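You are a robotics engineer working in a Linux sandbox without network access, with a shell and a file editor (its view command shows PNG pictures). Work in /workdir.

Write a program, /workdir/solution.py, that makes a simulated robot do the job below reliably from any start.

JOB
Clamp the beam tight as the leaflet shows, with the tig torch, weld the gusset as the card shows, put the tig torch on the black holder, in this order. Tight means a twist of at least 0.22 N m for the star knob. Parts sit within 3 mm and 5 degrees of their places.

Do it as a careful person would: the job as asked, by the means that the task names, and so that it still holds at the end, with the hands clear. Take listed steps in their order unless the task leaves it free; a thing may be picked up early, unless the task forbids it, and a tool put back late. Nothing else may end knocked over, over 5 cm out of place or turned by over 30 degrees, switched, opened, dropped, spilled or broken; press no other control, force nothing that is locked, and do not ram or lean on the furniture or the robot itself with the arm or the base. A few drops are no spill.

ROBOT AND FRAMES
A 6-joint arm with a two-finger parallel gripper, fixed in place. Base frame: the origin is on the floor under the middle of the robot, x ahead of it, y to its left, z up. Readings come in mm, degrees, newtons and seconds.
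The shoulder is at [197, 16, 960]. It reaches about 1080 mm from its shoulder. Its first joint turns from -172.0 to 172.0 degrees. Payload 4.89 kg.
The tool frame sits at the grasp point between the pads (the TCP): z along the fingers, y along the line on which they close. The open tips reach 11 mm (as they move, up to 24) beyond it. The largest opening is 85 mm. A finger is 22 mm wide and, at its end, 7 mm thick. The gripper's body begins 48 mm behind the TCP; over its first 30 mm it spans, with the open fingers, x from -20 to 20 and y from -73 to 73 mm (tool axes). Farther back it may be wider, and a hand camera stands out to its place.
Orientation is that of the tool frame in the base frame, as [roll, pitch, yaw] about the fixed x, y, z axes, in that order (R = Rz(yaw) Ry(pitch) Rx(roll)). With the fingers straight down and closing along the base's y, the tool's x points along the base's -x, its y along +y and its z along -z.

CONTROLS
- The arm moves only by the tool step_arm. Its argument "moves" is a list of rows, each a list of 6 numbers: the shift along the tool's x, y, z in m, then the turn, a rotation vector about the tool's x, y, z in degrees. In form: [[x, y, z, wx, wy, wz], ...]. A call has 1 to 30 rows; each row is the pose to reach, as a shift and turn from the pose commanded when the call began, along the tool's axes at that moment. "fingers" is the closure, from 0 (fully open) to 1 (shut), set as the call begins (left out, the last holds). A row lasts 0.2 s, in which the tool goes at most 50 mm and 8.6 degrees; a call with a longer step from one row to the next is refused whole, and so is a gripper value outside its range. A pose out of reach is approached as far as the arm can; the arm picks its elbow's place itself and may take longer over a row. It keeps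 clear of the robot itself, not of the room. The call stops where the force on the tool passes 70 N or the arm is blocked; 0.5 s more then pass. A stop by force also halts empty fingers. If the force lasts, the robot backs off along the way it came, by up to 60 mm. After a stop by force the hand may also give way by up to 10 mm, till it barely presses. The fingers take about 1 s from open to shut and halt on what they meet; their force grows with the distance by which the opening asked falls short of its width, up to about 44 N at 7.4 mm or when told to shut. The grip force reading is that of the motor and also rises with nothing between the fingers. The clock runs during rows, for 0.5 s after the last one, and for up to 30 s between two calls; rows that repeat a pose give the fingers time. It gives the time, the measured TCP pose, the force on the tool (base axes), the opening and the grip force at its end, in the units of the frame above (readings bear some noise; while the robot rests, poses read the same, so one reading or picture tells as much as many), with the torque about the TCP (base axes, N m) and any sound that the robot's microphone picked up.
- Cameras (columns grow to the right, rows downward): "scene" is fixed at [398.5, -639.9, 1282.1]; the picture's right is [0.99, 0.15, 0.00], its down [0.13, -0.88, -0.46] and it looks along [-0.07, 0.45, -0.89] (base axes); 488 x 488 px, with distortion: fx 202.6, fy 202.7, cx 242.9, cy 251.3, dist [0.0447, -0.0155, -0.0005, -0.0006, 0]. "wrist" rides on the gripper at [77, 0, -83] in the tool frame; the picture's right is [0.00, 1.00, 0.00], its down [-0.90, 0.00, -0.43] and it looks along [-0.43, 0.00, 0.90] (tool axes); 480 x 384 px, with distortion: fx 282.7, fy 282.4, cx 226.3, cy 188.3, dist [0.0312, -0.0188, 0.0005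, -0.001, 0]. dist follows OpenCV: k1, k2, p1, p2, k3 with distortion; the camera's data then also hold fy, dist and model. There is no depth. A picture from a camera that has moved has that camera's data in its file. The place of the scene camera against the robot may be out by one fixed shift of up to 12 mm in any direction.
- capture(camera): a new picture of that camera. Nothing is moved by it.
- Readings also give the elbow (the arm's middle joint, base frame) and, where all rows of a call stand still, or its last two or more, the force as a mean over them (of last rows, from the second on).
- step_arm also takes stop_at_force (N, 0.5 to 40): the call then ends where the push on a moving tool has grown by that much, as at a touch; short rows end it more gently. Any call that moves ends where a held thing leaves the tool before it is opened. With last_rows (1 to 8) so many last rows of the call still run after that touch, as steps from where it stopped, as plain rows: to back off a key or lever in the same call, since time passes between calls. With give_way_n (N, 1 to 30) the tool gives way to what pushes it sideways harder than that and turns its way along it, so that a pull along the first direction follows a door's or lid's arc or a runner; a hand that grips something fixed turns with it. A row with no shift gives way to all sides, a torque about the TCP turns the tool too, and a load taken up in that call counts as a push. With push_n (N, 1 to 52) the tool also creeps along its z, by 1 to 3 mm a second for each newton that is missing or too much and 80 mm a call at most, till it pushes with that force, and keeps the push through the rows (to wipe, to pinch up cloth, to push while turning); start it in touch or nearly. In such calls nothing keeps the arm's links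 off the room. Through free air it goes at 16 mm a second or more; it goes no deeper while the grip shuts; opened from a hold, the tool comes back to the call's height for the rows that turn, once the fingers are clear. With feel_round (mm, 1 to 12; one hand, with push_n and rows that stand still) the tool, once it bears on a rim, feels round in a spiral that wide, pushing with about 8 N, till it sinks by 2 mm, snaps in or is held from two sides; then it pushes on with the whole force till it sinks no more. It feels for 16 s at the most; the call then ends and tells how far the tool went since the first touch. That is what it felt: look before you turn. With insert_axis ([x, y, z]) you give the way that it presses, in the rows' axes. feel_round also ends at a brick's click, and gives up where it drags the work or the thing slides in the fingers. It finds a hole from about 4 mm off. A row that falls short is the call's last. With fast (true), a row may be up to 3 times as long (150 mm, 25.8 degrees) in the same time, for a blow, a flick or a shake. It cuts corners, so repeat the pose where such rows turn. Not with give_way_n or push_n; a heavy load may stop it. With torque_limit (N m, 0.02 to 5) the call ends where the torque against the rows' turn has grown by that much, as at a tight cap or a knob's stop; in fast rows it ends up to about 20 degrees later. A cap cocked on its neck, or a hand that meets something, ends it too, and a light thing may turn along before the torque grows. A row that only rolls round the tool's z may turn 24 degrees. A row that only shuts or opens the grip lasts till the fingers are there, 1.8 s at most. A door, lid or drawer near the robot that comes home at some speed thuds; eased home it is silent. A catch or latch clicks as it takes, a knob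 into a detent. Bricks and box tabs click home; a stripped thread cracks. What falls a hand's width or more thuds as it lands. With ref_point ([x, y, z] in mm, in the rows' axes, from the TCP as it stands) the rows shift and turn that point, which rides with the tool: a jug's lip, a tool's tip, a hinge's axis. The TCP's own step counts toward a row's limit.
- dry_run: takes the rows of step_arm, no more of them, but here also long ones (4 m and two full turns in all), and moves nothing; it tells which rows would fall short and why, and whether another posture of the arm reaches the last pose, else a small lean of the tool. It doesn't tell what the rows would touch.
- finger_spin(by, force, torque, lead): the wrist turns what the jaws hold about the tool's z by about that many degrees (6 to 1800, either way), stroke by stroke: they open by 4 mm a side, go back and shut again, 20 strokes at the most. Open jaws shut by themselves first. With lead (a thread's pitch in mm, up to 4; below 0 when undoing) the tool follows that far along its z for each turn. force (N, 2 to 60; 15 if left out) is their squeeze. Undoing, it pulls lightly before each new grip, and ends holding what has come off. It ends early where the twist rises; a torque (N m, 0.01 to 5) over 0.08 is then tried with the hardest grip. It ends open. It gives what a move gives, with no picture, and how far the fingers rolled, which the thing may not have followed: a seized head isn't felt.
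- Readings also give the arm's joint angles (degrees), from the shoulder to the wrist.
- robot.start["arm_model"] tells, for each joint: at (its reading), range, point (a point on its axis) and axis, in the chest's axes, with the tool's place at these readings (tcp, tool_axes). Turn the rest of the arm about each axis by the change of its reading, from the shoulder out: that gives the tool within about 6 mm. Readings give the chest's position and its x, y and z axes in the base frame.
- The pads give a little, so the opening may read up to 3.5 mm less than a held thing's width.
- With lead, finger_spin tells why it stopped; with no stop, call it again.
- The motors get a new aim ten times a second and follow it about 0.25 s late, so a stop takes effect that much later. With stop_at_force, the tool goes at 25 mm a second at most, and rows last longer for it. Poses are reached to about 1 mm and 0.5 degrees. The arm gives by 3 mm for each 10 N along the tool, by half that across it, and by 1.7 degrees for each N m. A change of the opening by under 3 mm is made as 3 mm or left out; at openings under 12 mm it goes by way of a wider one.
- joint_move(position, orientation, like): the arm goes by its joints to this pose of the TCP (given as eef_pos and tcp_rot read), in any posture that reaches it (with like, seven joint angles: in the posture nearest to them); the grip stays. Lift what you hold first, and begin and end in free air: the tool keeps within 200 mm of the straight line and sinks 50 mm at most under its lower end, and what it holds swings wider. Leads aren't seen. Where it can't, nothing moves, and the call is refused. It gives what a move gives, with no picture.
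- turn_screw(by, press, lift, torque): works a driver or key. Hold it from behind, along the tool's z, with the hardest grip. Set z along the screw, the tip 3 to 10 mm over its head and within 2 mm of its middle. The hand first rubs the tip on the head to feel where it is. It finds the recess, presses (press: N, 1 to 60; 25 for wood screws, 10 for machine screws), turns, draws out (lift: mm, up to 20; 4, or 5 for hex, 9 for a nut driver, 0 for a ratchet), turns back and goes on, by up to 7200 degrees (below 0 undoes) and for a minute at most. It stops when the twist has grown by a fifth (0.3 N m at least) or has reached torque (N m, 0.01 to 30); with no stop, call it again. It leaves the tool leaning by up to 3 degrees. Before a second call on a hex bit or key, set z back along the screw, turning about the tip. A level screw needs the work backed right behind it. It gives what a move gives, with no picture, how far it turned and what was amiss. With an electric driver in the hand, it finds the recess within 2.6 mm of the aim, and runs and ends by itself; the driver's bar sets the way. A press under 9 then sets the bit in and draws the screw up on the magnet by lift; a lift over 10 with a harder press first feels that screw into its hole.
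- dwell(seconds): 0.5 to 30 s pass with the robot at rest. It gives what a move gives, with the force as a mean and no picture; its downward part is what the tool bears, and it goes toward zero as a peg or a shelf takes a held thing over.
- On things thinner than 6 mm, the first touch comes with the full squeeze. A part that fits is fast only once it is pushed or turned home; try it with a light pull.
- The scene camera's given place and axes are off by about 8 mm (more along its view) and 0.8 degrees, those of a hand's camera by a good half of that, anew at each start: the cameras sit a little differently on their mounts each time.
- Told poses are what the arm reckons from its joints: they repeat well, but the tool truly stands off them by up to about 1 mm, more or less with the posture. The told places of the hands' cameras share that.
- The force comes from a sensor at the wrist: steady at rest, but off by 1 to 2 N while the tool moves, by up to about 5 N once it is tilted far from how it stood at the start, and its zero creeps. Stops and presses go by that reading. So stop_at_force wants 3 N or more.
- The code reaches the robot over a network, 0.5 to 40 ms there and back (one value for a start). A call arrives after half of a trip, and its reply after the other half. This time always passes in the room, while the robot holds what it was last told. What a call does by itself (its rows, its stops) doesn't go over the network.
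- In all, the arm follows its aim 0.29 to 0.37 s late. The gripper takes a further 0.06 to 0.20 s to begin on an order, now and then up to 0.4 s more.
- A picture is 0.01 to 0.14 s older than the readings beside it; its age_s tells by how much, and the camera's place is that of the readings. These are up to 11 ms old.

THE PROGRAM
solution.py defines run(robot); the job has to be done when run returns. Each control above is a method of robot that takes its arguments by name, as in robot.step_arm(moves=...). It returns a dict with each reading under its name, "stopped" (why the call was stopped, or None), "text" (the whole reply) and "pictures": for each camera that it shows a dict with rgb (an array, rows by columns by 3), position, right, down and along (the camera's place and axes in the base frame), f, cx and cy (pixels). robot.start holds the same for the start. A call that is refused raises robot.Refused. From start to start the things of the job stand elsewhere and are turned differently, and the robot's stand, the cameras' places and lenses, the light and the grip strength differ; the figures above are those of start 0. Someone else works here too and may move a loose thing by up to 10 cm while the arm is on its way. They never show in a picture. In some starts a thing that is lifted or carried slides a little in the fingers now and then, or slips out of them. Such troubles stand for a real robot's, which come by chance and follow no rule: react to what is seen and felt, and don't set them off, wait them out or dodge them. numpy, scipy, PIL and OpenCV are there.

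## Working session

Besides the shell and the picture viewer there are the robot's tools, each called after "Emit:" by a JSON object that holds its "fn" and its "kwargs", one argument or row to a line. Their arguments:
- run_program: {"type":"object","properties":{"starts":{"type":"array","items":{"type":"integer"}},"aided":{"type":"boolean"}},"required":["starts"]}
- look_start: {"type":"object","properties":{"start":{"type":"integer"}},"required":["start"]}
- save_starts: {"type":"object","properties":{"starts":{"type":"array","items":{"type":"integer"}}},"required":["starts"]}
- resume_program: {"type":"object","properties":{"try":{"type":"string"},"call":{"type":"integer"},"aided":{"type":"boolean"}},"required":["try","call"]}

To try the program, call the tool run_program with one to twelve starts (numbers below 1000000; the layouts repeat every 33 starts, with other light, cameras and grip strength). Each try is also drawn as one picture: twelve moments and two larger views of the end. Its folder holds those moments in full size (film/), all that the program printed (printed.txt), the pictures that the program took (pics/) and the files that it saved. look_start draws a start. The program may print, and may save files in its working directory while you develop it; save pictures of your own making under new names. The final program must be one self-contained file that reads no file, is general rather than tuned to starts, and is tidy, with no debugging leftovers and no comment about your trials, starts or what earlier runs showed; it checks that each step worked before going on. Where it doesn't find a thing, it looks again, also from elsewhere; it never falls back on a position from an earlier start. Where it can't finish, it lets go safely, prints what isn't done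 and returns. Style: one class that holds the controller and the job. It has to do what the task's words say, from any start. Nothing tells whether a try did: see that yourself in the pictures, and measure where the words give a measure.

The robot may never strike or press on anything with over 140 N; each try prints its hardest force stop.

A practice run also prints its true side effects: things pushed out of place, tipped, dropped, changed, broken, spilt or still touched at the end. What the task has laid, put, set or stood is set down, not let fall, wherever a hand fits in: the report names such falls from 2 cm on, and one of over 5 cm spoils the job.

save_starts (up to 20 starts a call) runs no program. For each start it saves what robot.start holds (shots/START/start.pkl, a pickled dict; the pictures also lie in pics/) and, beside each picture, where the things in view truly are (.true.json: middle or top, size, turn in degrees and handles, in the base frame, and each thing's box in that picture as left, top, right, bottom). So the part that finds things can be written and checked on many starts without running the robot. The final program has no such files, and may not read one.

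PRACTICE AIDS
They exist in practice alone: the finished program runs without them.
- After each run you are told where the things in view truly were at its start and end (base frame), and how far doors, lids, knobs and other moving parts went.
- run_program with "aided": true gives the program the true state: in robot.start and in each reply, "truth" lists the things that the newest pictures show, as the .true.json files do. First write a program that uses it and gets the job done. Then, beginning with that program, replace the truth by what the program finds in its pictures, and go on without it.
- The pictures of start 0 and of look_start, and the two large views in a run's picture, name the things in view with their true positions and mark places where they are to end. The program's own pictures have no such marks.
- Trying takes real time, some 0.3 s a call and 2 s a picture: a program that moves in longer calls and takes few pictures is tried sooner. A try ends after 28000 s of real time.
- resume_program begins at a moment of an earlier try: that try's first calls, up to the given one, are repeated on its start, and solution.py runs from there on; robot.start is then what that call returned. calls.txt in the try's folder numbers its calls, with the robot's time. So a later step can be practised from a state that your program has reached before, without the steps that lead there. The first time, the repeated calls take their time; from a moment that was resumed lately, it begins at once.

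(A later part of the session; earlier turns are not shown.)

Emit:
{"fn": "run_program", "kwargs": {
  "starts": [34,36,37,10,11,13,17,20,24,30,0,21]
}}

```text
start 34: the program ran to its end; ended at 71 s after 62 calls; force stops 0; side effects: none; picture: runs/010_start34/film.png
truly, at the start (base frame, mm): locating pin middle [768.0, 37.0, 762.0], turned 27.0 degrees; locating pin middle [737.0, 322.0, 762.0], turned 17.0 degrees; locating pin middle [588.0, -171.0, 754.0], turned -104.0 degrees; locating pin middle [880.0, -62.0, 762.0], turned -180.0 degrees; locating pin middle [697.0, 95.0, 762.0], turned 21.0 degrees; locating pin middle [614.0, 220.0, 762.0], turned 175.0 degrees; short square tube middle [553.0, -211.0, 752.0], turned -91.0 degrees; flat bar middle [512.0, -45.0, 752.0], turned 89.0 degrees; channel rib middle [637.0, 23.0, 752.0], turned 168.0 degrees; channel rib middle [895.0, 101.0, 752.0], turned 127.0 degrees; gusset middle [603.0, 125.0, 753.0], turned 109.0 degrees; clamp strap middle [823.0, -451.0, 746.0], turned 81.0 degrees; clamp strap middle [690.0, -473.0, 746.0], turned -13.0 degrees; star knob middle [783.0, -539.0, 752.0], turned -118.0 degrees; star knob middle [525.0, -427.0, 752.0], turned -24.0 degrees; tig torch middle [595.0, -497.0, 805.0], turned -90.0 degrees
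truly, at the end (base frame, mm): locating pin middle [768.0, 37.0, 762.0], turned 27.0 degrees; locating pin middle [737.0, 322.0, 762.0], turned 17.0 degrees; locating pin middle [588.0, -171.0, 754.0], turned -104.0 degrees; locating pin middle [880.0, -62.0, 762.0], turned -180.0 degrees; locating pin middle [697.0, 95.0, 762.0], turned 21.0 degrees; locating pin middle [614.0, 220.0, 762.0], turned 175.0 degrees; short square tube middle [553.0, -211.0, 752.0], turned -91.0 degrees; flat bar middle [512.0, -45.0, 752.0], turned 89.0 degrees; channel rib middle [637.0, 23.0, 752.0], turned 168.0 degrees; channel rib middle [895.0, 101.0, 752.0], turned 127.0 degrees; gusset middle [603.0, 125.0, 753.0], turned 109.0 degrees; clamp strap middle [823.0, -451.0, 746.0], turned 81.0 degrees; clamp strap middle [690.0, -473.0, 746.0], turned -13.0 degrees; star knob middle [783.0, -539.0, 752.0], turned -118.0 degrees; star knob middle [525.0, -427.0, 752.0], turned -24.0 degrees; tig torch middle [595.0, -497.0, 805.0], turned -90.0 degrees
jig 2 [836.9 314.4 801.7   0.    0.  170.2]
jig 0 None
jig 3 [ 751.2 -203.1  752.7    0.     0.    -0.2]
jig 6 [ 752.1 -202.1  749.8    0.     0.    -0.5]
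calib [-1.98  2.68  1.53  0.53  7.19  0.39 -4.4   0.54 -1.49 -1.05] 0.5198032240855395

start 36: the program ran to its end; ended at 71 s after 62 calls; force stops 0; side effects: none; picture: runs/010_start36/film.png
truly, at the start (base frame, mm): locating pin middle [886.0, -283.0, 762.0], turned -99.0 degrees; locating pin middle [764.0, -380.0, 762.0], turned 159.0 degrees; locating pin middle [712.0, -114.0, 762.0], turned 0.0 degrees; locating pin middle [816.0, -209.0, 768.0], turned 89.0 degrees; locating pin middle [802.0, -326.0, 762.0], turned 24.0 degrees; locating pin middle [664.0, -199.0, 762.0], turned 111.0 degrees; short square tube middle [439.0, -284.0, 752.0], turned 41.0 degrees; flat bar middle [491.0, -322.0, 756.0], turned -135.0 degrees; channel rib middle [684.0, -519.0, 752.0], turned -1.0 degrees; channel rib middle [648.0, -78.0, 752.0], turned 67.0 degrees; gusset middle [935.0, -101.0, 753.0], turned 135.0 degrees; clamp strap middle [375.0, -581.0, 746.0], turned -145.0 degrees; clamp strap middle [309.0, -647.0, 746.0], turned -132.0 degrees; star knob middle [216.0, -479.0, 752.0], turned -28.0 degrees; star knob middle [414.0, -719.0, 752.0], turned 93.0 degrees; tig torch middle [246.0, -525.0, 805.0], turned -135.0 degrees
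truly, at the end (base frame, mm): locating pin middle [886.0, -283.0, 762.0], turned -99.0 degrees; locating pin middle [764.0, -380.0, 762.0], turned 159.0 degrees; locating pin middle [712.0, -114.0, 762.0], turned 0.0 degrees; locating pin middle [816.0, -209.0, 768.0], turned 89.0 degrees; locating pin middle [802.0, -326.0, 762.0], turned 24.0 degrees; locating pin middle [664.0, -199.0, 762.0], turned 111.0 degrees; short square tube middle [439.0, -284.0, 752.0], turned 41.0 degrees; flat bar middle [491.0, -322.0, 756.0], turned -135.0 degrees; channel rib middle [684.0, -519.0, 752.0], turned -1.0 degrees; channel rib middle [648.0, -78.0, 752.0], turned 67.0 degrees; gusset middle [935.0, -101.0, 753.0], turned 135.0 degrees; clamp strap middle [375.0, -581.0, 746.0], turned -145.0 degrees; clamp strap middle [309.0, -647.0, 746.0], turned -132.0 degrees; star knob middle [216.0, -479.0, 752.0], turned -28.0 degrees; star knob middle [414.0, -719.0, 752.0], turned 93.0 degrees; tig torch middle [246.0, -525.0, 805.0], turned -135.0 degrees
jig 2 [ 753.1 -128.3  791.6   -0.    -0.  -135.6]
jig 0 None
jig 3 [ 567.  -421.6  753.8    0.     0.   -45. ]
jig 6 [ 568.2 -421.4  757.9    0.     0.   -44.9]
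calib [-0.24 -1.54 -1.84 -0.1   0.69 -3.94  1.27 -1.16 -0.34  0.14] 0.48804460845877456

start 37: the program ran to its end; ended at 67 s after 58 calls; force stops 0; side effects: none; picture: runs/010_start37/film.png
truly, at the start (base frame, mm): locating pin middle [647.0, 32.0, 762.0], turned 162.0 degrees; locating pin middle [970.0, 161.0, 762.0], turned -153.0 degrees; locating pin middle [916.0, -56.0, 748.0], turned 86.0 degrees; locating pin middle [764.0, 111.0, 762.0], turned 5.0 degrees; locating pin middle [973.0, -20.0, 762.0], turned 41.0 degrees; locating pin middle [724.0, 55.0, 762.0], turned -156.0 degrees; short square tube middle [614.0, -266.0, 752.0], turned -96.0 degrees; flat bar middle [675.0, -230.0, 756.0], turned -90.0 degrees; channel rib middle [942.0, -282.0, 752.0], turned 179.0 degrees; channel rib middle [797.0, 214.0, 752.0], turned 54.0 degrees; gusset middle [640.0, -27.0, 753.0], turned 3.0 degrees; clamp strap middle [847.0, -654.0, 746.0], turned -144.0 degrees; clamp strap middle [701.0, -463.0, 746.0], turned 179.0 degrees; star knob middle [935.0, -564.0, 752.0], turned -14.0 degrees; star knob middle [791.0, -518.0, 752.0], turned -71.0 degrees; tig torch middle [645.0, -547.0, 805.0], turned -90.0 degrees
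truly, at the end (base frame, mm): locating pin middle [647.0, 32.0, 762.0], turned 162.0 degrees; locating pin middle [970.0, 161.0, 762.0], turned -153.0 degrees; locating pin middle [916.0, -56.0, 748.0], turned 86.0 degrees; locating pin middle [764.0, 111.0, 762.0], turned 5.0 degrees; locating pin middle [973.0, -20.0, 762.0], turned 41.0 degrees; locating pin middle [724.0, 55.0, 762.0], turned -156.0 degrees; short square tube middle [614.0, -266.0, 752.0], turned -96.0 degrees; flat bar middle [675.0, -230.0, 756.0], turned -90.0 degrees; channel rib middle [942.0, -282.0, 752.0], turned 179.0 degrees; channel rib middle [797.0, 214.0, 752.0], turned 54.0 degrees; gusset middle [640.0, -27.0, 753.0], turned 3.0 degrees; clamp strap middle [847.0, -654.0, 746.0], turned -144.0 degrees; clamp strap middle [701.0, -463.0, 746.0], turned 179.0 degrees; star knob middle [935.0, -564.0, 752.0], turned -14.0 degrees; star knob middle [791.0, -518.0, 752.0], turned -71.0 degrees; tig torch middle [645.0, -547.0, 805.0], turned -90.0 degrees
jig 2 [ 611.2 -355.1  770.8   -0.    -0.  -124. ]
jig 6 [ 803.  -250.4  760.1    0.     0.    -0.7]
calib [-1.21  0.4  -4.95  0.8  -4.71 -0.94 -0.89 -0.02  1.13 -1.07] 0.414219411219254

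start 10: the program ran to its end; ended at 66 s after 58 calls; force stops 0; side effects: none; picture: runs/010_start10/film.png
truly, at the start (base frame, mm): locating pin middle [386.0, 855.0, 762.0], turned -14.0 degrees; locating pin middle [275.0, 844.0, 762.0], turned -50.0 degrees; locating pin middle [395.0, 653.0, 748.0], turned -174.0 degrees; locating pin middle [282.0, 522.0, 762.0], turned -120.0 degrees; locating pin middle [305.0, 604.0, 762.0], turned 164.0 degrees; locating pin middle [532.0, 658.0, 762.0], turned 79.0 degrees; short square tube middle [403.0, 378.0, 752.0], turned -38.0 degrees; flat bar middle [463.0, 421.0, 756.0], turned -45.0 degrees; channel rib middle [335.0, 653.0, 752.0], turned -47.0 degrees; channel rib middle [249.0, 571.0, 752.0], turned -109.0 degrees; gusset middle [219.0, 659.0, 753.0], turned -138.0 degrees; clamp strap middle [763.0, 345.0, 746.0], turned 137.0 degrees; clamp strap middle [748.0, 228.0, 746.0], turned -156.0 degrees; star knob middle [827.0, 320.0, 752.0], turned 158.0 degrees; star knob middle [795.0, 433.0, 752.0], turned 28.0 degrees; tig torch middle [666.0, 175.0, 805.0], turned -45.0 degrees
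truly, at the end (base frame, mm): locating pin middle [386.0, 855.0, 762.0], turned -14.0 degrees; locating pin middle [275.0, 844.0, 762.0], turned -50.0 degrees; locating pin middle [395.0, 653.0, 748.0], turned -174.0 degrees; locating pin middle [282.0, 522.0, 762.0], turned -120.0 degrees; locating pin middle [305.0, 604.0, 762.0], turned 164.0 degrees; short square tube middle [403.0, 378.0, 752.0], turned -38.0 degrees; flat bar middle [463.0, 421.0, 756.0], turned -45.0 degrees; channel rib middle [335.0, 653.0, 752.0], turned -47.0 degrees; channel rib middle [249.0, 571.0, 752.0], turned -109.0 degrees; gusset middle [219.0, 659.0, 753.0], turned -138.0 degrees; star knob middle [827.0, 320.0, 752.0], turned 158.0 degrees; tig torch middle [666.0, 175.0, 805.0], turned -45.0 degrees; leaflet middle [502.0, 952.0, 873.0], turned -47.0 degrees
jig 3 [565.4 490.8 761.9   0.    0.   44.8]
jig 6 [567.  490.1 762.1   0.    0.   44.8]
calib [ 3.67  3.96  0.34  0.09  5.53  3.05 -4.76 -0.53 -0.58 -0.41] 0.41986591782983856

start 11: the program ran to its end; ended at 66 s after 58 calls; force stops 0; side effects: none; picture: runs/010_start11/film.png
truly, at the start (base frame, mm): locating pin middle [647.0, 140.0, 762.0], turned 170.0 degrees; locating pin middle [827.0, 293.0, 762.0], turned 71.0 degrees; locating pin middle [853.0, 83.0, 762.0], turned -62.0 degrees; locating pin middle [626.0, -32.0, 762.0], turned 17.0 degrees; locating pin middle [724.0, 154.0, 762.0], turned 84.0 degrees; locating pin middle [853.0, -74.0, 748.0], turned 89.0 degrees; short square tube middle [548.0, -202.0, 752.0], turned -90.0 degrees; flat bar middle [713.0, 18.0, 752.0], turned 177.0 degrees; channel rib middle [928.0, 73.0, 752.0], turned 84.0 degrees; channel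 rib middle [660.0, 84.0, 752.0], turned 72.0 degrees; gusset middle [603.0, 254.0, 753.0], turned -24.0 degrees; clamp strap middle [925.0, -363.0, 746.0], turned -175.0 degrees; clamp strap middle [698.0, -441.0, 746.0], turned -89.0 degrees; star knob middle [818.0, -458.0, 752.0], turned 177.0 degrees; star knob middle [885.0, -531.0, 752.0], turned -31.0 degrees; tig torch middle [595.0, -497.0, 805.0], turned -90.0 degrees
truly, at the end (base frame, mm): locating pin middle [647.0, 140.0, 762.0], turned 170.0 degrees; locating pin middle [827.0, 293.0, 762.0], turned 71.0 degrees; locating pin middle [853.0, 83.0, 762.0], turned -62.0 degrees; locating pin middle [626.0, -32.0, 762.0], turned 17.0 degrees; locating pin middle [724.0, 154.0, 762.0], turned 84.0 degrees; locating pin middle [853.0, -74.0, 748.0], turned 89.0 degrees; short square tube middle [548.0, -202.0, 752.0], turned -90.0 degrees; flat bar middle [713.0, 18.0, 752.0], turned 177.0 degrees; channel rib middle [928.0, 73.0, 752.0], turned 84.0 degrees; channel rib middle [660.0, 84.0, 752.0], turned 72.0 degrees; gusset middle [603.0, 254.0, 753.0], turned -24.0 degrees; clamp strap middle [925.0, -363.0, 746.0], turned -175.0 degrees; clamp strap middle [698.0, -441.0, 746.0], turned -89.0 degrees; star knob middle [818.0, -458.0, 752.0], turned 177.0 degrees; leaflet middle [1080.0, 159.0, 873.0], turned -86.0 degrees
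jig 3 [ 753.4 -191.6  750.2    0.     0.     0.1]
jig 6 [ 753.5 -191.9  748.2    0.     0.    -0.3]
calib [-1.73 -4.94  3.74  0.86 -6.47 -0.26 -4.81  0.18  0.76  0.6 ] 0.4405336249549224

start 13: the program ran to its end; ended at 65 s after 56 calls; force stops 0; side effects: none; picture: runs/010_start13/film.png
truly, at the start (base frame, mm): locating pin middle [683.0, -367.0, 762.0], turned 84.0 degrees; locating pin middle [808.0, -316.0, 762.0], turned 169.0 degrees; locating pin middle [611.0, -753.0, 762.0], turned 91.0 degrees; locating pin middle [674.0, -627.0, 762.0], turned -45.0 degrees; locating pin middle [710.0, -259.0, 762.0], turned 162.0 degrees; locating pin middle [831.0, -352.0, 748.0], turned 137.0 degrees; short square tube middle [315.0, -516.0, 752.0], turned 42.0 degrees; flat bar middle [403.0, -561.0, 754.0], turned -122.0 degrees; channel rib middle [630.0, -213.0, 752.0], turned 9.0 degrees; channel rib middle [668.0, -299.0, 752.0], turned 159.0 degrees; gusset middle [587.0, -368.0, 753.0], turned 122.0 degrees; clamp strap middle [302.0, -800.0, 746.0], turned 51.0 degrees; clamp strap middle [388.0, -868.0, 746.0], turned -61.0 degrees; star knob middle [180.0, -940.0, 752.0], turned -8.0 degrees; star knob middle [564.0, -779.0, 752.0], turned 166.0 degrees; tig torch middle [175.0, -737.0, 805.0], turned -135.0 degrees
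truly, at the end (base frame, mm): locating pin middle [683.0, -367.0, 762.0], turned 84.0 degrees; locating pin middle [808.0, -316.0, 762.0], turned 169.0 degrees; locating pin middle [611.0, -753.0, 762.0], turned 91.0 degrees; locating pin middle [674.0, -627.0, 762.0], turned -45.0 degrees; locating pin middle [710.0, -259.0, 762.0], turned 162.0 degrees; locating pin middle [831.0, -352.0, 748.0], turned 137.0 degrees; short square tube middle [315.0, -516.0, 752.0], turned 42.0 degrees; flat bar middle [403.0, -561.0, 754.0], turned -122.0 degrees; channel rib middle [630.0, -213.0, 752.0], turned 9.0 degrees; channel rib middle [668.0, -299.0, 752.0], turned 159.0 degrees; gusset middle [587.0, -368.0, 753.0], turned 122.0 degrees; clamp strap middle [302.0, -800.0, 746.0], turned 51.0 degrees; clamp strap middle [388.0, -868.0, 746.0], turned -61.0 degrees; star knob middle [180.0, -940.0, 752.0], turned -8.0 degrees; star knob middle [564.0, -779.0, 752.0], turned 166.0 degrees; tig torch middle [175.0, -737.0, 805.0], turned -135.0 degrees
jig 6 [ 499.9 -640.5  758.6    0.     0.   -45. ]
calib [-3.21  0.16 -5.71  0.7  -2.04 -7.18  2.72 -0.55  0.33 -0.65] 0.5367405800499903

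start 17: the program ran to its end; ended at 65 s after 56 calls; force stops 0; side effects: none; picture: runs/010_start17/film.png
truly, at the start (base frame, mm): locating pin middle [462.0, -178.0, 762.0], turned 59.0 degrees; locating pin middle [500.0, -226.0, 762.0], turned 149.0 degrees; locating pin middle [782.0, -181.0, 762.0], turned 141.0 degrees; locating pin middle [434.0, -222.0, 762.0], turned 132.0 degrees; locating pin middle [481.0, -142.0, 762.0], turned 14.0 degrees; locating pin middle [533.0, -382.0, 764.0], turned 95.0 degrees; short square tube middle [472.0, -452.0, 752.0], turned -86.0 degrees; flat bar middle [429.0, -476.0, 752.0], turned -90.0 degrees; channel rib middle [536.0, -83.0, 752.0], turned -39.0 degrees; channel rib middle [683.0, 75.0, 752.0], turned 64.0 degrees; gusset middle [525.0, 46.0, 753.0], turned -7.0 degrees; clamp strap middle [800.0, -459.0, 746.0], turned -155.0 degrees; clamp strap middle [615.0, -725.0, 746.0], turned 134.0 degrees; star knob middle [714.0, -745.0, 752.0], turned 99.0 degrees; star knob middle [406.0, -815.0, 752.0], turned -70.0 degrees; tig torch middle [495.0, -747.0, 805.0], turned -90.0 degrees
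truly, at the end (base frame, mm): locating pin middle [462.0, -178.0, 762.0], turned 59.0 degrees; locating pin middle [500.0, -226.0, 762.0], turned 149.0 degrees; locating pin middle [782.0, -181.0, 762.0], turned 141.0 degrees; locating pin middle [434.0, -222.0, 762.0], turned 132.0 degrees; locating pin middle [481.0, -142.0, 762.0], turned 14.0 degrees; locating pin middle [533.0, -382.0, 764.0], turned 95.0 degrees; short square tube middle [472.0, -452.0, 752.0], turned -86.0 degrees; flat bar middle [429.0, -476.0, 752.0], turned -90.0 degrees; channel rib middle [536.0, -83.0, 752.0], turned -39.0 degrees; channel rib middle [683.0, 75.0, 752.0], turned 64.0 degrees; gusset middle [525.0, 46.0, 753.0], turned -7.0 degrees; clamp strap middle [800.0, -459.0, 746.0], turned -155.0 degrees; clamp strap middle [615.0, -725.0, 746.0], turned 134.0 degrees; star knob middle [714.0, -745.0, 752.0], turned 99.0 degrees; star knob middle [406.0, -815.0, 752.0], turned -70.0 degrees; tig torch middle [495.0, -747.0, 805.0], turned -90.0 degrees
jig 5 [ 649.  -445.6  763.6    0.     0.    -0.7]
calib [ 1.84 -2.68 -5.98  0.72  0.36  3.79 -0.24 -0.06  0.17 -0.87] 0.4128287053290354

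start 20: the program ran to its end; ended at 68 s after 58 calls; force stops 0; side effects: none; picture: runs/010_start20/film.png
truly, at the start (base frame, mm): locating pin middle [609.0, 16.0, 762.0], turned 65.0 degrees; locating pin middle [482.0, 126.0, 762.0], turned -37.0 degrees; locating pin middle [616.0, 66.0, 762.0], turned 110.0 degrees; locating pin middle [574.0, 246.0, 762.0], turned 127.0 degrees; locating pin middle [848.0, -202.0, 762.0], turned 33.0 degrees; locating pin middle [602.0, -176.0, 749.0], turned -94.0 degrees; short square tube middle [507.0, -177.0, 752.0], turned -94.0 degrees; flat bar middle [575.0, -180.0, 756.0], turned -90.0 degrees; channel rib middle [762.0, 257.0, 752.0], turned -151.0 degrees; channel rib middle [643.0, 157.0, 752.0], turned 50.0 degrees; gusset middle [555.0, 127.0, 753.0], turned -85.0 degrees; clamp strap middle [526.0, -376.0, 746.0], turned -95.0 degrees; clamp strap middle [750.0, -584.0, 746.0], turned 32.0 degrees; star knob middle [677.0, -473.0, 752.0], turned 83.0 degrees; star knob middle [636.0, -559.0, 752.0], turned -77.0 degrees; tig torch middle [545.0, -497.0, 805.0], turned -90.0 degrees
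truly, at the end (base frame, mm): locating pin middle [609.0, 16.0, 762.0], turned 65.0 degrees; locating pin middle [482.0, 126.0, 762.0], turned -37.0 degrees; locating pin middle [616.0, 66.0, 762.0], turned 110.0 degrees; locating pin middle [574.0, 246.0, 762.0], turned 127.0 degrees; locating pin middle [848.0, -202.0, 762.0], turned 33.0 degrees; locating pin middle [602.0, -176.0, 749.0], turned -94.0 degrees; short square tube middle [507.0, -177.0, 752.0], turned -94.0 degrees; flat bar middle [575.0, -180.0, 756.0], turned -90.0 degrees; channel rib middle [762.0, 257.0, 752.0], turned -151.0 degrees; channel rib middle [643.0, 157.0, 752.0], turned 50.0 degrees; gusset middle [555.0, 127.0, 753.0], turned -85.0 degrees; clamp strap middle [526.0, -376.0, 746.0], turned -95.0 degrees; clamp strap middle [750.0, -584.0, 746.0], turned 32.0 degrees; star knob middle [677.0, -473.0, 752.0], turned 83.0 degrees; star knob middle [636.0, -559.0, 752.0], turned -77.0 degrees; tig torch middle [545.0, -497.0, 805.0], turned -90.0 degrees
jig 3 [ 702.7 -201.8  752.1    0.     0.    -0.4]
jig 6 [ 701.4 -202.1  752.9    0.     0.    -0.6]
calib [ 0.85  1.96  8.22  0.11  3.42  4.22 -9.51  0.22 -0.38 -0.51] 0.4987920719297179

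start 24: the program ran to its end; ended at 66 s after 58 calls; force stops 0; side effects: none; picture: runs/010_start24/film.png
truly, at the start (base frame, mm): locating pin middle [706.0, -444.0, 762.0], turned -97.0 degrees; locating pin middle [553.0, -521.0, 748.0], turned -132.0 degrees; locating pin middle [603.0, -438.0, 762.0], turned 10.0 degrees; locating pin middle [666.0, -480.0, 762.0], turned -38.0 degrees; locating pin middle [580.0, -514.0, 762.0], turned -147.0 degrees; locating pin middle [687.0, -184.0, 762.0], turned -21.0 degrees; short square tube middle [314.0, -323.0, 752.0], turned -133.0 degrees; flat bar middle [350.0, -392.0, 756.0], turned -135.0 degrees; channel rib middle [835.0, -296.0, 752.0], turned -105.0 degrees; channel rib middle [647.0, -390.0, 752.0], turned 32.0 degrees; gusset middle [575.0, -137.0, 753.0], turned 117.0 degrees; clamp strap middle [137.0, -681.0, 746.0], turned -67.0 degrees; clamp strap middle [223.0, -820.0, 746.0], turned 9.0 degrees; star knob middle [493.0, -670.0, 752.0], turned 161.0 degrees; star knob middle [350.0, -756.0, 752.0], turned 154.0 degrees; tig torch middle [104.0, -596.0, 805.0], turned -135.0 degrees
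truly, at the end (base frame, mm): locating pin middle [706.0, -444.0, 762.0], turned -97.0 degrees; locating pin middle [553.0, -521.0, 748.0], turned -132.0 degrees; locating pin middle [603.0, -438.0, 762.0], turned 10.0 degrees; locating pin middle [666.0, -480.0, 762.0], turned -38.0 degrees; locating pin middle [580.0, -514.0, 762.0], turned -147.0 degrees; locating pin middle [687.0, -184.0, 762.0], turned -21.0 degrees; short square tube middle [314.0, -323.0, 752.0], turned -133.0 degrees; flat bar middle [350.0, -392.0, 756.0], turned -135.0 degrees; channel rib middle [835.0, -296.0, 752.0], turned -105.0 degrees; channel rib middle [647.0, -390.0, 752.0], turned 32.0 degrees; gusset middle [575.0, -137.0, 753.0], turned 117.0 degrees; clamp strap middle [137.0, -681.0, 746.0], turned -67.0 degrees; clamp strap middle [223.0, -820.0, 746.0], turned 9.0 degrees; star knob middle [493.0, -670.0, 752.0], turned 161.0 degrees; star knob middle [350.0, -756.0, 752.0], turned 154.0 degrees; tig torch middle [104.0, -596.0, 805.0], turned -135.0 degrees
jig 3 [ 420.8 -493.6  756.8    0.     0.   -45.4]
jig 6 [ 420.2 -494.8  756.     0.     0.   -45.3]
calib [ 3.43  1.69  2.84  0.13  1.48  1.27 -6.85 -1.02  0.13 -0.75] 0.48240499290190536

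start 30: the program ran to its end; ended at 61 s after 56 calls; force stops 0; side effects: none; picture: runs/010_start30/film.png
truly, at the start (base frame, mm): locating pin middle [873.0, -39.0, 762.0], turned 42.0 degrees; locating pin middle [929.0, 100.0, 762.0], turned 73.0 degrees; locating pin middle [689.0, 18.0, 762.0], turned -38.0 degrees; locating pin middle [703.0, 108.0, 762.0], turned 98.0 degrees; locating pin middle [640.0, -46.0, 762.0], turned 114.0 degrees; locating pin middle [904.0, 188.0, 748.0], turned -46.0 degrees; short square tube middle [604.0, -240.0, 752.0], turned -82.0 degrees; flat bar middle [675.0, -230.0, 756.0], turned -90.0 degrees; channel rib middle [834.0, 213.0, 752.0], turned 88.0 degrees; channel rib middle [928.0, 43.0, 752.0], turned -160.0 degrees; gusset middle [630.0, 76.0, 753.0], turned -82.0 degrees; clamp strap middle [752.0, -524.0, 746.0], turned -110.0 degrees; clamp strap middle [880.0, -616.0, 746.0], turned -65.0 degrees; star knob middle [592.0, -476.0, 752.0], turned 150.0 degrees; star knob middle [891.0, -515.0, 752.0], turned -92.0 degrees; tig torch middle [645.0, -547.0, 805.0], turned -90.0 degrees
truly, at the end (base frame, mm): locating pin middle [873.0, -39.0, 762.0], turned 42.0 degrees; locating pin middle [929.0, 100.0, 762.0], turned 73.0 degrees; locating pin middle [689.0, 18.0, 762.0], turned -38.0 degrees; locating pin middle [703.0, 108.0, 762.0], turned 98.0 degrees; locating pin middle [640.0, -46.0, 762.0], turned 114.0 degrees; locating pin middle [904.0, 188.0, 748.0], turned -46.0 degrees; short square tube middle [604.0, -240.0, 752.0], turned -82.0 degrees; flat bar middle [675.0, -230.0, 756.0], turned -90.0 degrees; channel rib middle [834.0, 213.0, 752.0], turned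 88.0 degrees; channel rib middle [928.0, 43.0, 752.0], turned -160.0 degrees; gusset middle [630.0, 76.0, 753.0], turned -82.0 degrees; clamp strap middle [752.0, -524.0, 746.0], turned -110.0 degrees; clamp strap middle [880.0, -616.0, 746.0], turned -65.0 degrees; star knob middle [891.0, -515.0, 752.0], turned -92.0 degrees; tig torch middle [645.0, -547.0, 805.0], turned -90.0 degrees; black holder top [645.0, -545.0, 760.0], turned 90.0 degrees
jig 6 [ 803.7 -253.7  748.7    0.     0.    -0.7]
calib [-0.96  3.34  3.08  0.6   0.87  4.55 -8.78  1.19  0.28 -0.25] 0.42765233176916706

start 0: the program ran to its end; ended at 84 s after 69 calls; force stops 0; side effects: none; picture: runs/010_start0/film.png
truly, at the start (base frame, mm): locating pin middle [668.0, -102.0, 762.0], turned -4.0 degrees; locating pin middle [505.0, 14.0, 762.0], turned 26.0 degrees; locating pin middle [411.0, 148.0, 762.0], turned 59.0 degrees; locating pin middle [488.0, 243.0, 762.0], turned 89.0 degrees; locating pin middle [562.0, 216.0, 762.0], turned -138.0 degrees; locating pin middle [363.0, -88.0, 762.0], turned 178.0 degrees; short square tube middle [359.0, -279.0, 752.0], turned -73.0 degrees; flat bar middle [451.0, -330.0, 752.0], turned 90.0 degrees; channel rib middle [374.0, -16.0, 752.0], turned 31.0 degrees; channel rib middle [663.0, -156.0, 752.0], turned -8.0 degrees; gusset middle [385.0, 75.0, 753.0], turned 178.0 degrees; clamp strap middle [321.0, -569.0, 746.0], turned 13.0 degrees; clamp strap middle [679.0, -596.0, 746.0], turned 160.0 degrees; star knob middle [491.0, -603.0, 752.0], turned 153.0 degrees; star knob middle [705.0, -298.0, 752.0], turned 80.0 degrees; tig torch middle [395.0, -547.0, 805.0], turned -90.0 degrees
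truly, at the end (base frame, mm): locating pin middle [668.0, -102.0, 762.0], turned -4.0 degrees; locating pin middle [505.0, 14.0, 762.0], turned 26.0 degrees; locating pin middle [411.0, 148.0, 762.0], turned 59.0 degrees; locating pin middle [488.0, 243.0, 762.0], turned 89.0 degrees; locating pin middle [562.0, 216.0, 762.0], turned -138.0 degrees; locating pin middle [363.0, -88.0, 762.0], turned 178.0 degrees; short square tube middle [359.0, -279.0, 752.0], turned -73.0 degrees; flat bar middle [451.0, -330.0, 752.0], turned 90.0 degrees; channel rib middle [374.0, -16.0, 752.0], turned 31.0 degrees; channel rib middle [663.0, -156.0, 752.0], turned -8.0 degrees; gusset middle [385.0, 75.0, 753.0], turned 178.0 degrees; clamp strap middle [321.0, -569.0, 746.0], turned 13.0 degrees; clamp strap middle [679.0, -596.0, 746.0], turned 160.0 degrees; star knob middle [491.0, -603.0, 752.0], turned 153.0 degrees; star knob middle [705.0, -298.0, 752.0], turned 80.0 degrees; tig torch middle [395.0, -547.0, 805.0], turned -90.0 degrees
jig 2 [ 450.2 -297.9  765.4   -0.    -0.  -128.2]
jig 2 [ 733.  -368.7  733.2    0.     0.   118.6]
jig 0 None
jig 0 None
jig 0 None
jig 3 [ 550.3 -248.5  760.9    0.     0.     0.2]
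jig 6 [ 551.3 -250.7  764.3    0.     0.    -0. ]
calib [ 0.49  0.9  -0.9  -0.1  -0.84  0.94 -6.5  -0.43  0.09  0.22] 0.4079447148839007

start 21: the program ran to its end; ended at 88 s after 66 calls; force stops 0; side effects: none; picture: runs/010_start21/film.png
truly, at the start (base frame, mm): locating pin middle [193.0, 749.0, 762.0], turned -32.0 degrees; locating pin middle [707.0, 661.0, 762.0], turned -179.0 degrees; locating pin middle [317.0, 593.0, 762.0], turned 72.0 degrees; locating pin middle [389.0, 729.0, 762.0], turned 53.0 degrees; locating pin middle [661.0, 743.0, 762.0], turned -85.0 degrees; locating pin middle [340.0, 640.0, 762.0], turned 73.0 degrees; short square tube middle [488.0, 433.0, 752.0], turned -40.0 degrees; flat bar middle [534.0, 491.0, 756.0], turned -45.0 degrees; channel rib middle [492.0, 906.0, 752.0], turned -139.0 degrees; channel rib middle [209.0, 816.0, 752.0], turned -27.0 degrees; gusset middle [295.0, 753.0, 753.0], turned -10.0 degrees; clamp strap middle [816.0, 406.0, 746.0], turned -69.0 degrees; clamp strap middle [872.0, 298.0, 746.0], turned -47.0 degrees; star knob middle [697.0, 363.0, 752.0], turned -9.0 degrees; star knob middle [818.0, 599.0, 752.0], turned 5.0 degrees; tig torch middle [737.0, 246.0, 805.0], turned -45.0 degrees
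truly, at the end (base frame, mm): locating pin middle [193.0, 749.0, 762.0], turned -32.0 degrees; locating pin middle [317.0, 593.0, 762.0], turned 72.0 degrees; locating pin middle [389.0, 729.0, 762.0], turned 53.0 degrees; locating pin middle [340.0, 640.0, 762.0], turned 73.0 degrees; short square tube middle [488.0, 433.0, 752.0], turned -40.0 degrees; flat bar middle [534.0, 491.0, 756.0], turned -45.0 degrees; channel rib middle [492.0, 906.0, 752.0], turned -139.0 degrees; channel rib middle [209.0, 816.0, 752.0], turned -27.0 degrees; gusset middle [295.0, 753.0, 753.0], turned -10.0 degrees; clamp strap middle [816.0, 406.0, 746.0], turned -69.0 degrees; clamp strap middle [872.0, 298.0, 746.0], turned -47.0 degrees; star knob middle [697.0, 363.0, 752.0], turned -9.0 degrees; star knob middle [818.0, 599.0, 752.0], turned 5.0 degrees; tig torch middle [737.0, 246.0, 805.0], turned -45.0 degrees; leaflet middle [613.0, 1027.0, 873.0], turned -52.0 degrees
jig 0 None
jig 0 None
jig 2 [855.6 497.7 770.2   0.    0.  101.4]
jig 0 None
jig 5 [639.9 567.5 760.3   0.    0.   45.1]
calib [-1.47  0.74  2.12 -0.12  2.74 -1.62 -1.46 -0.2  -0.51  0.04] 0.536669437367677
```

```bash
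cd /workdir && ls && wc -l src/*
```

```text
base.py
cal0.py
camu.py
dump.py
dump2.py
he1.npy
ik0.py
lay.py
m1.py
m2.py
mont.py
pics
rot.py
runs
shots
solution.py
src
start0
t2.py
t_ik.py
v
  152 src/a_geom.py
    7 src/b2_cell.py
   94 src/b_arm.py
  158 src/c_see.py
  109 src/d_job0.py
   29 src/explore1.py
   13 src/run1.py
   23 src/run2.py
   30 src/run3.py
   22 src/run4.py
  637 total
```

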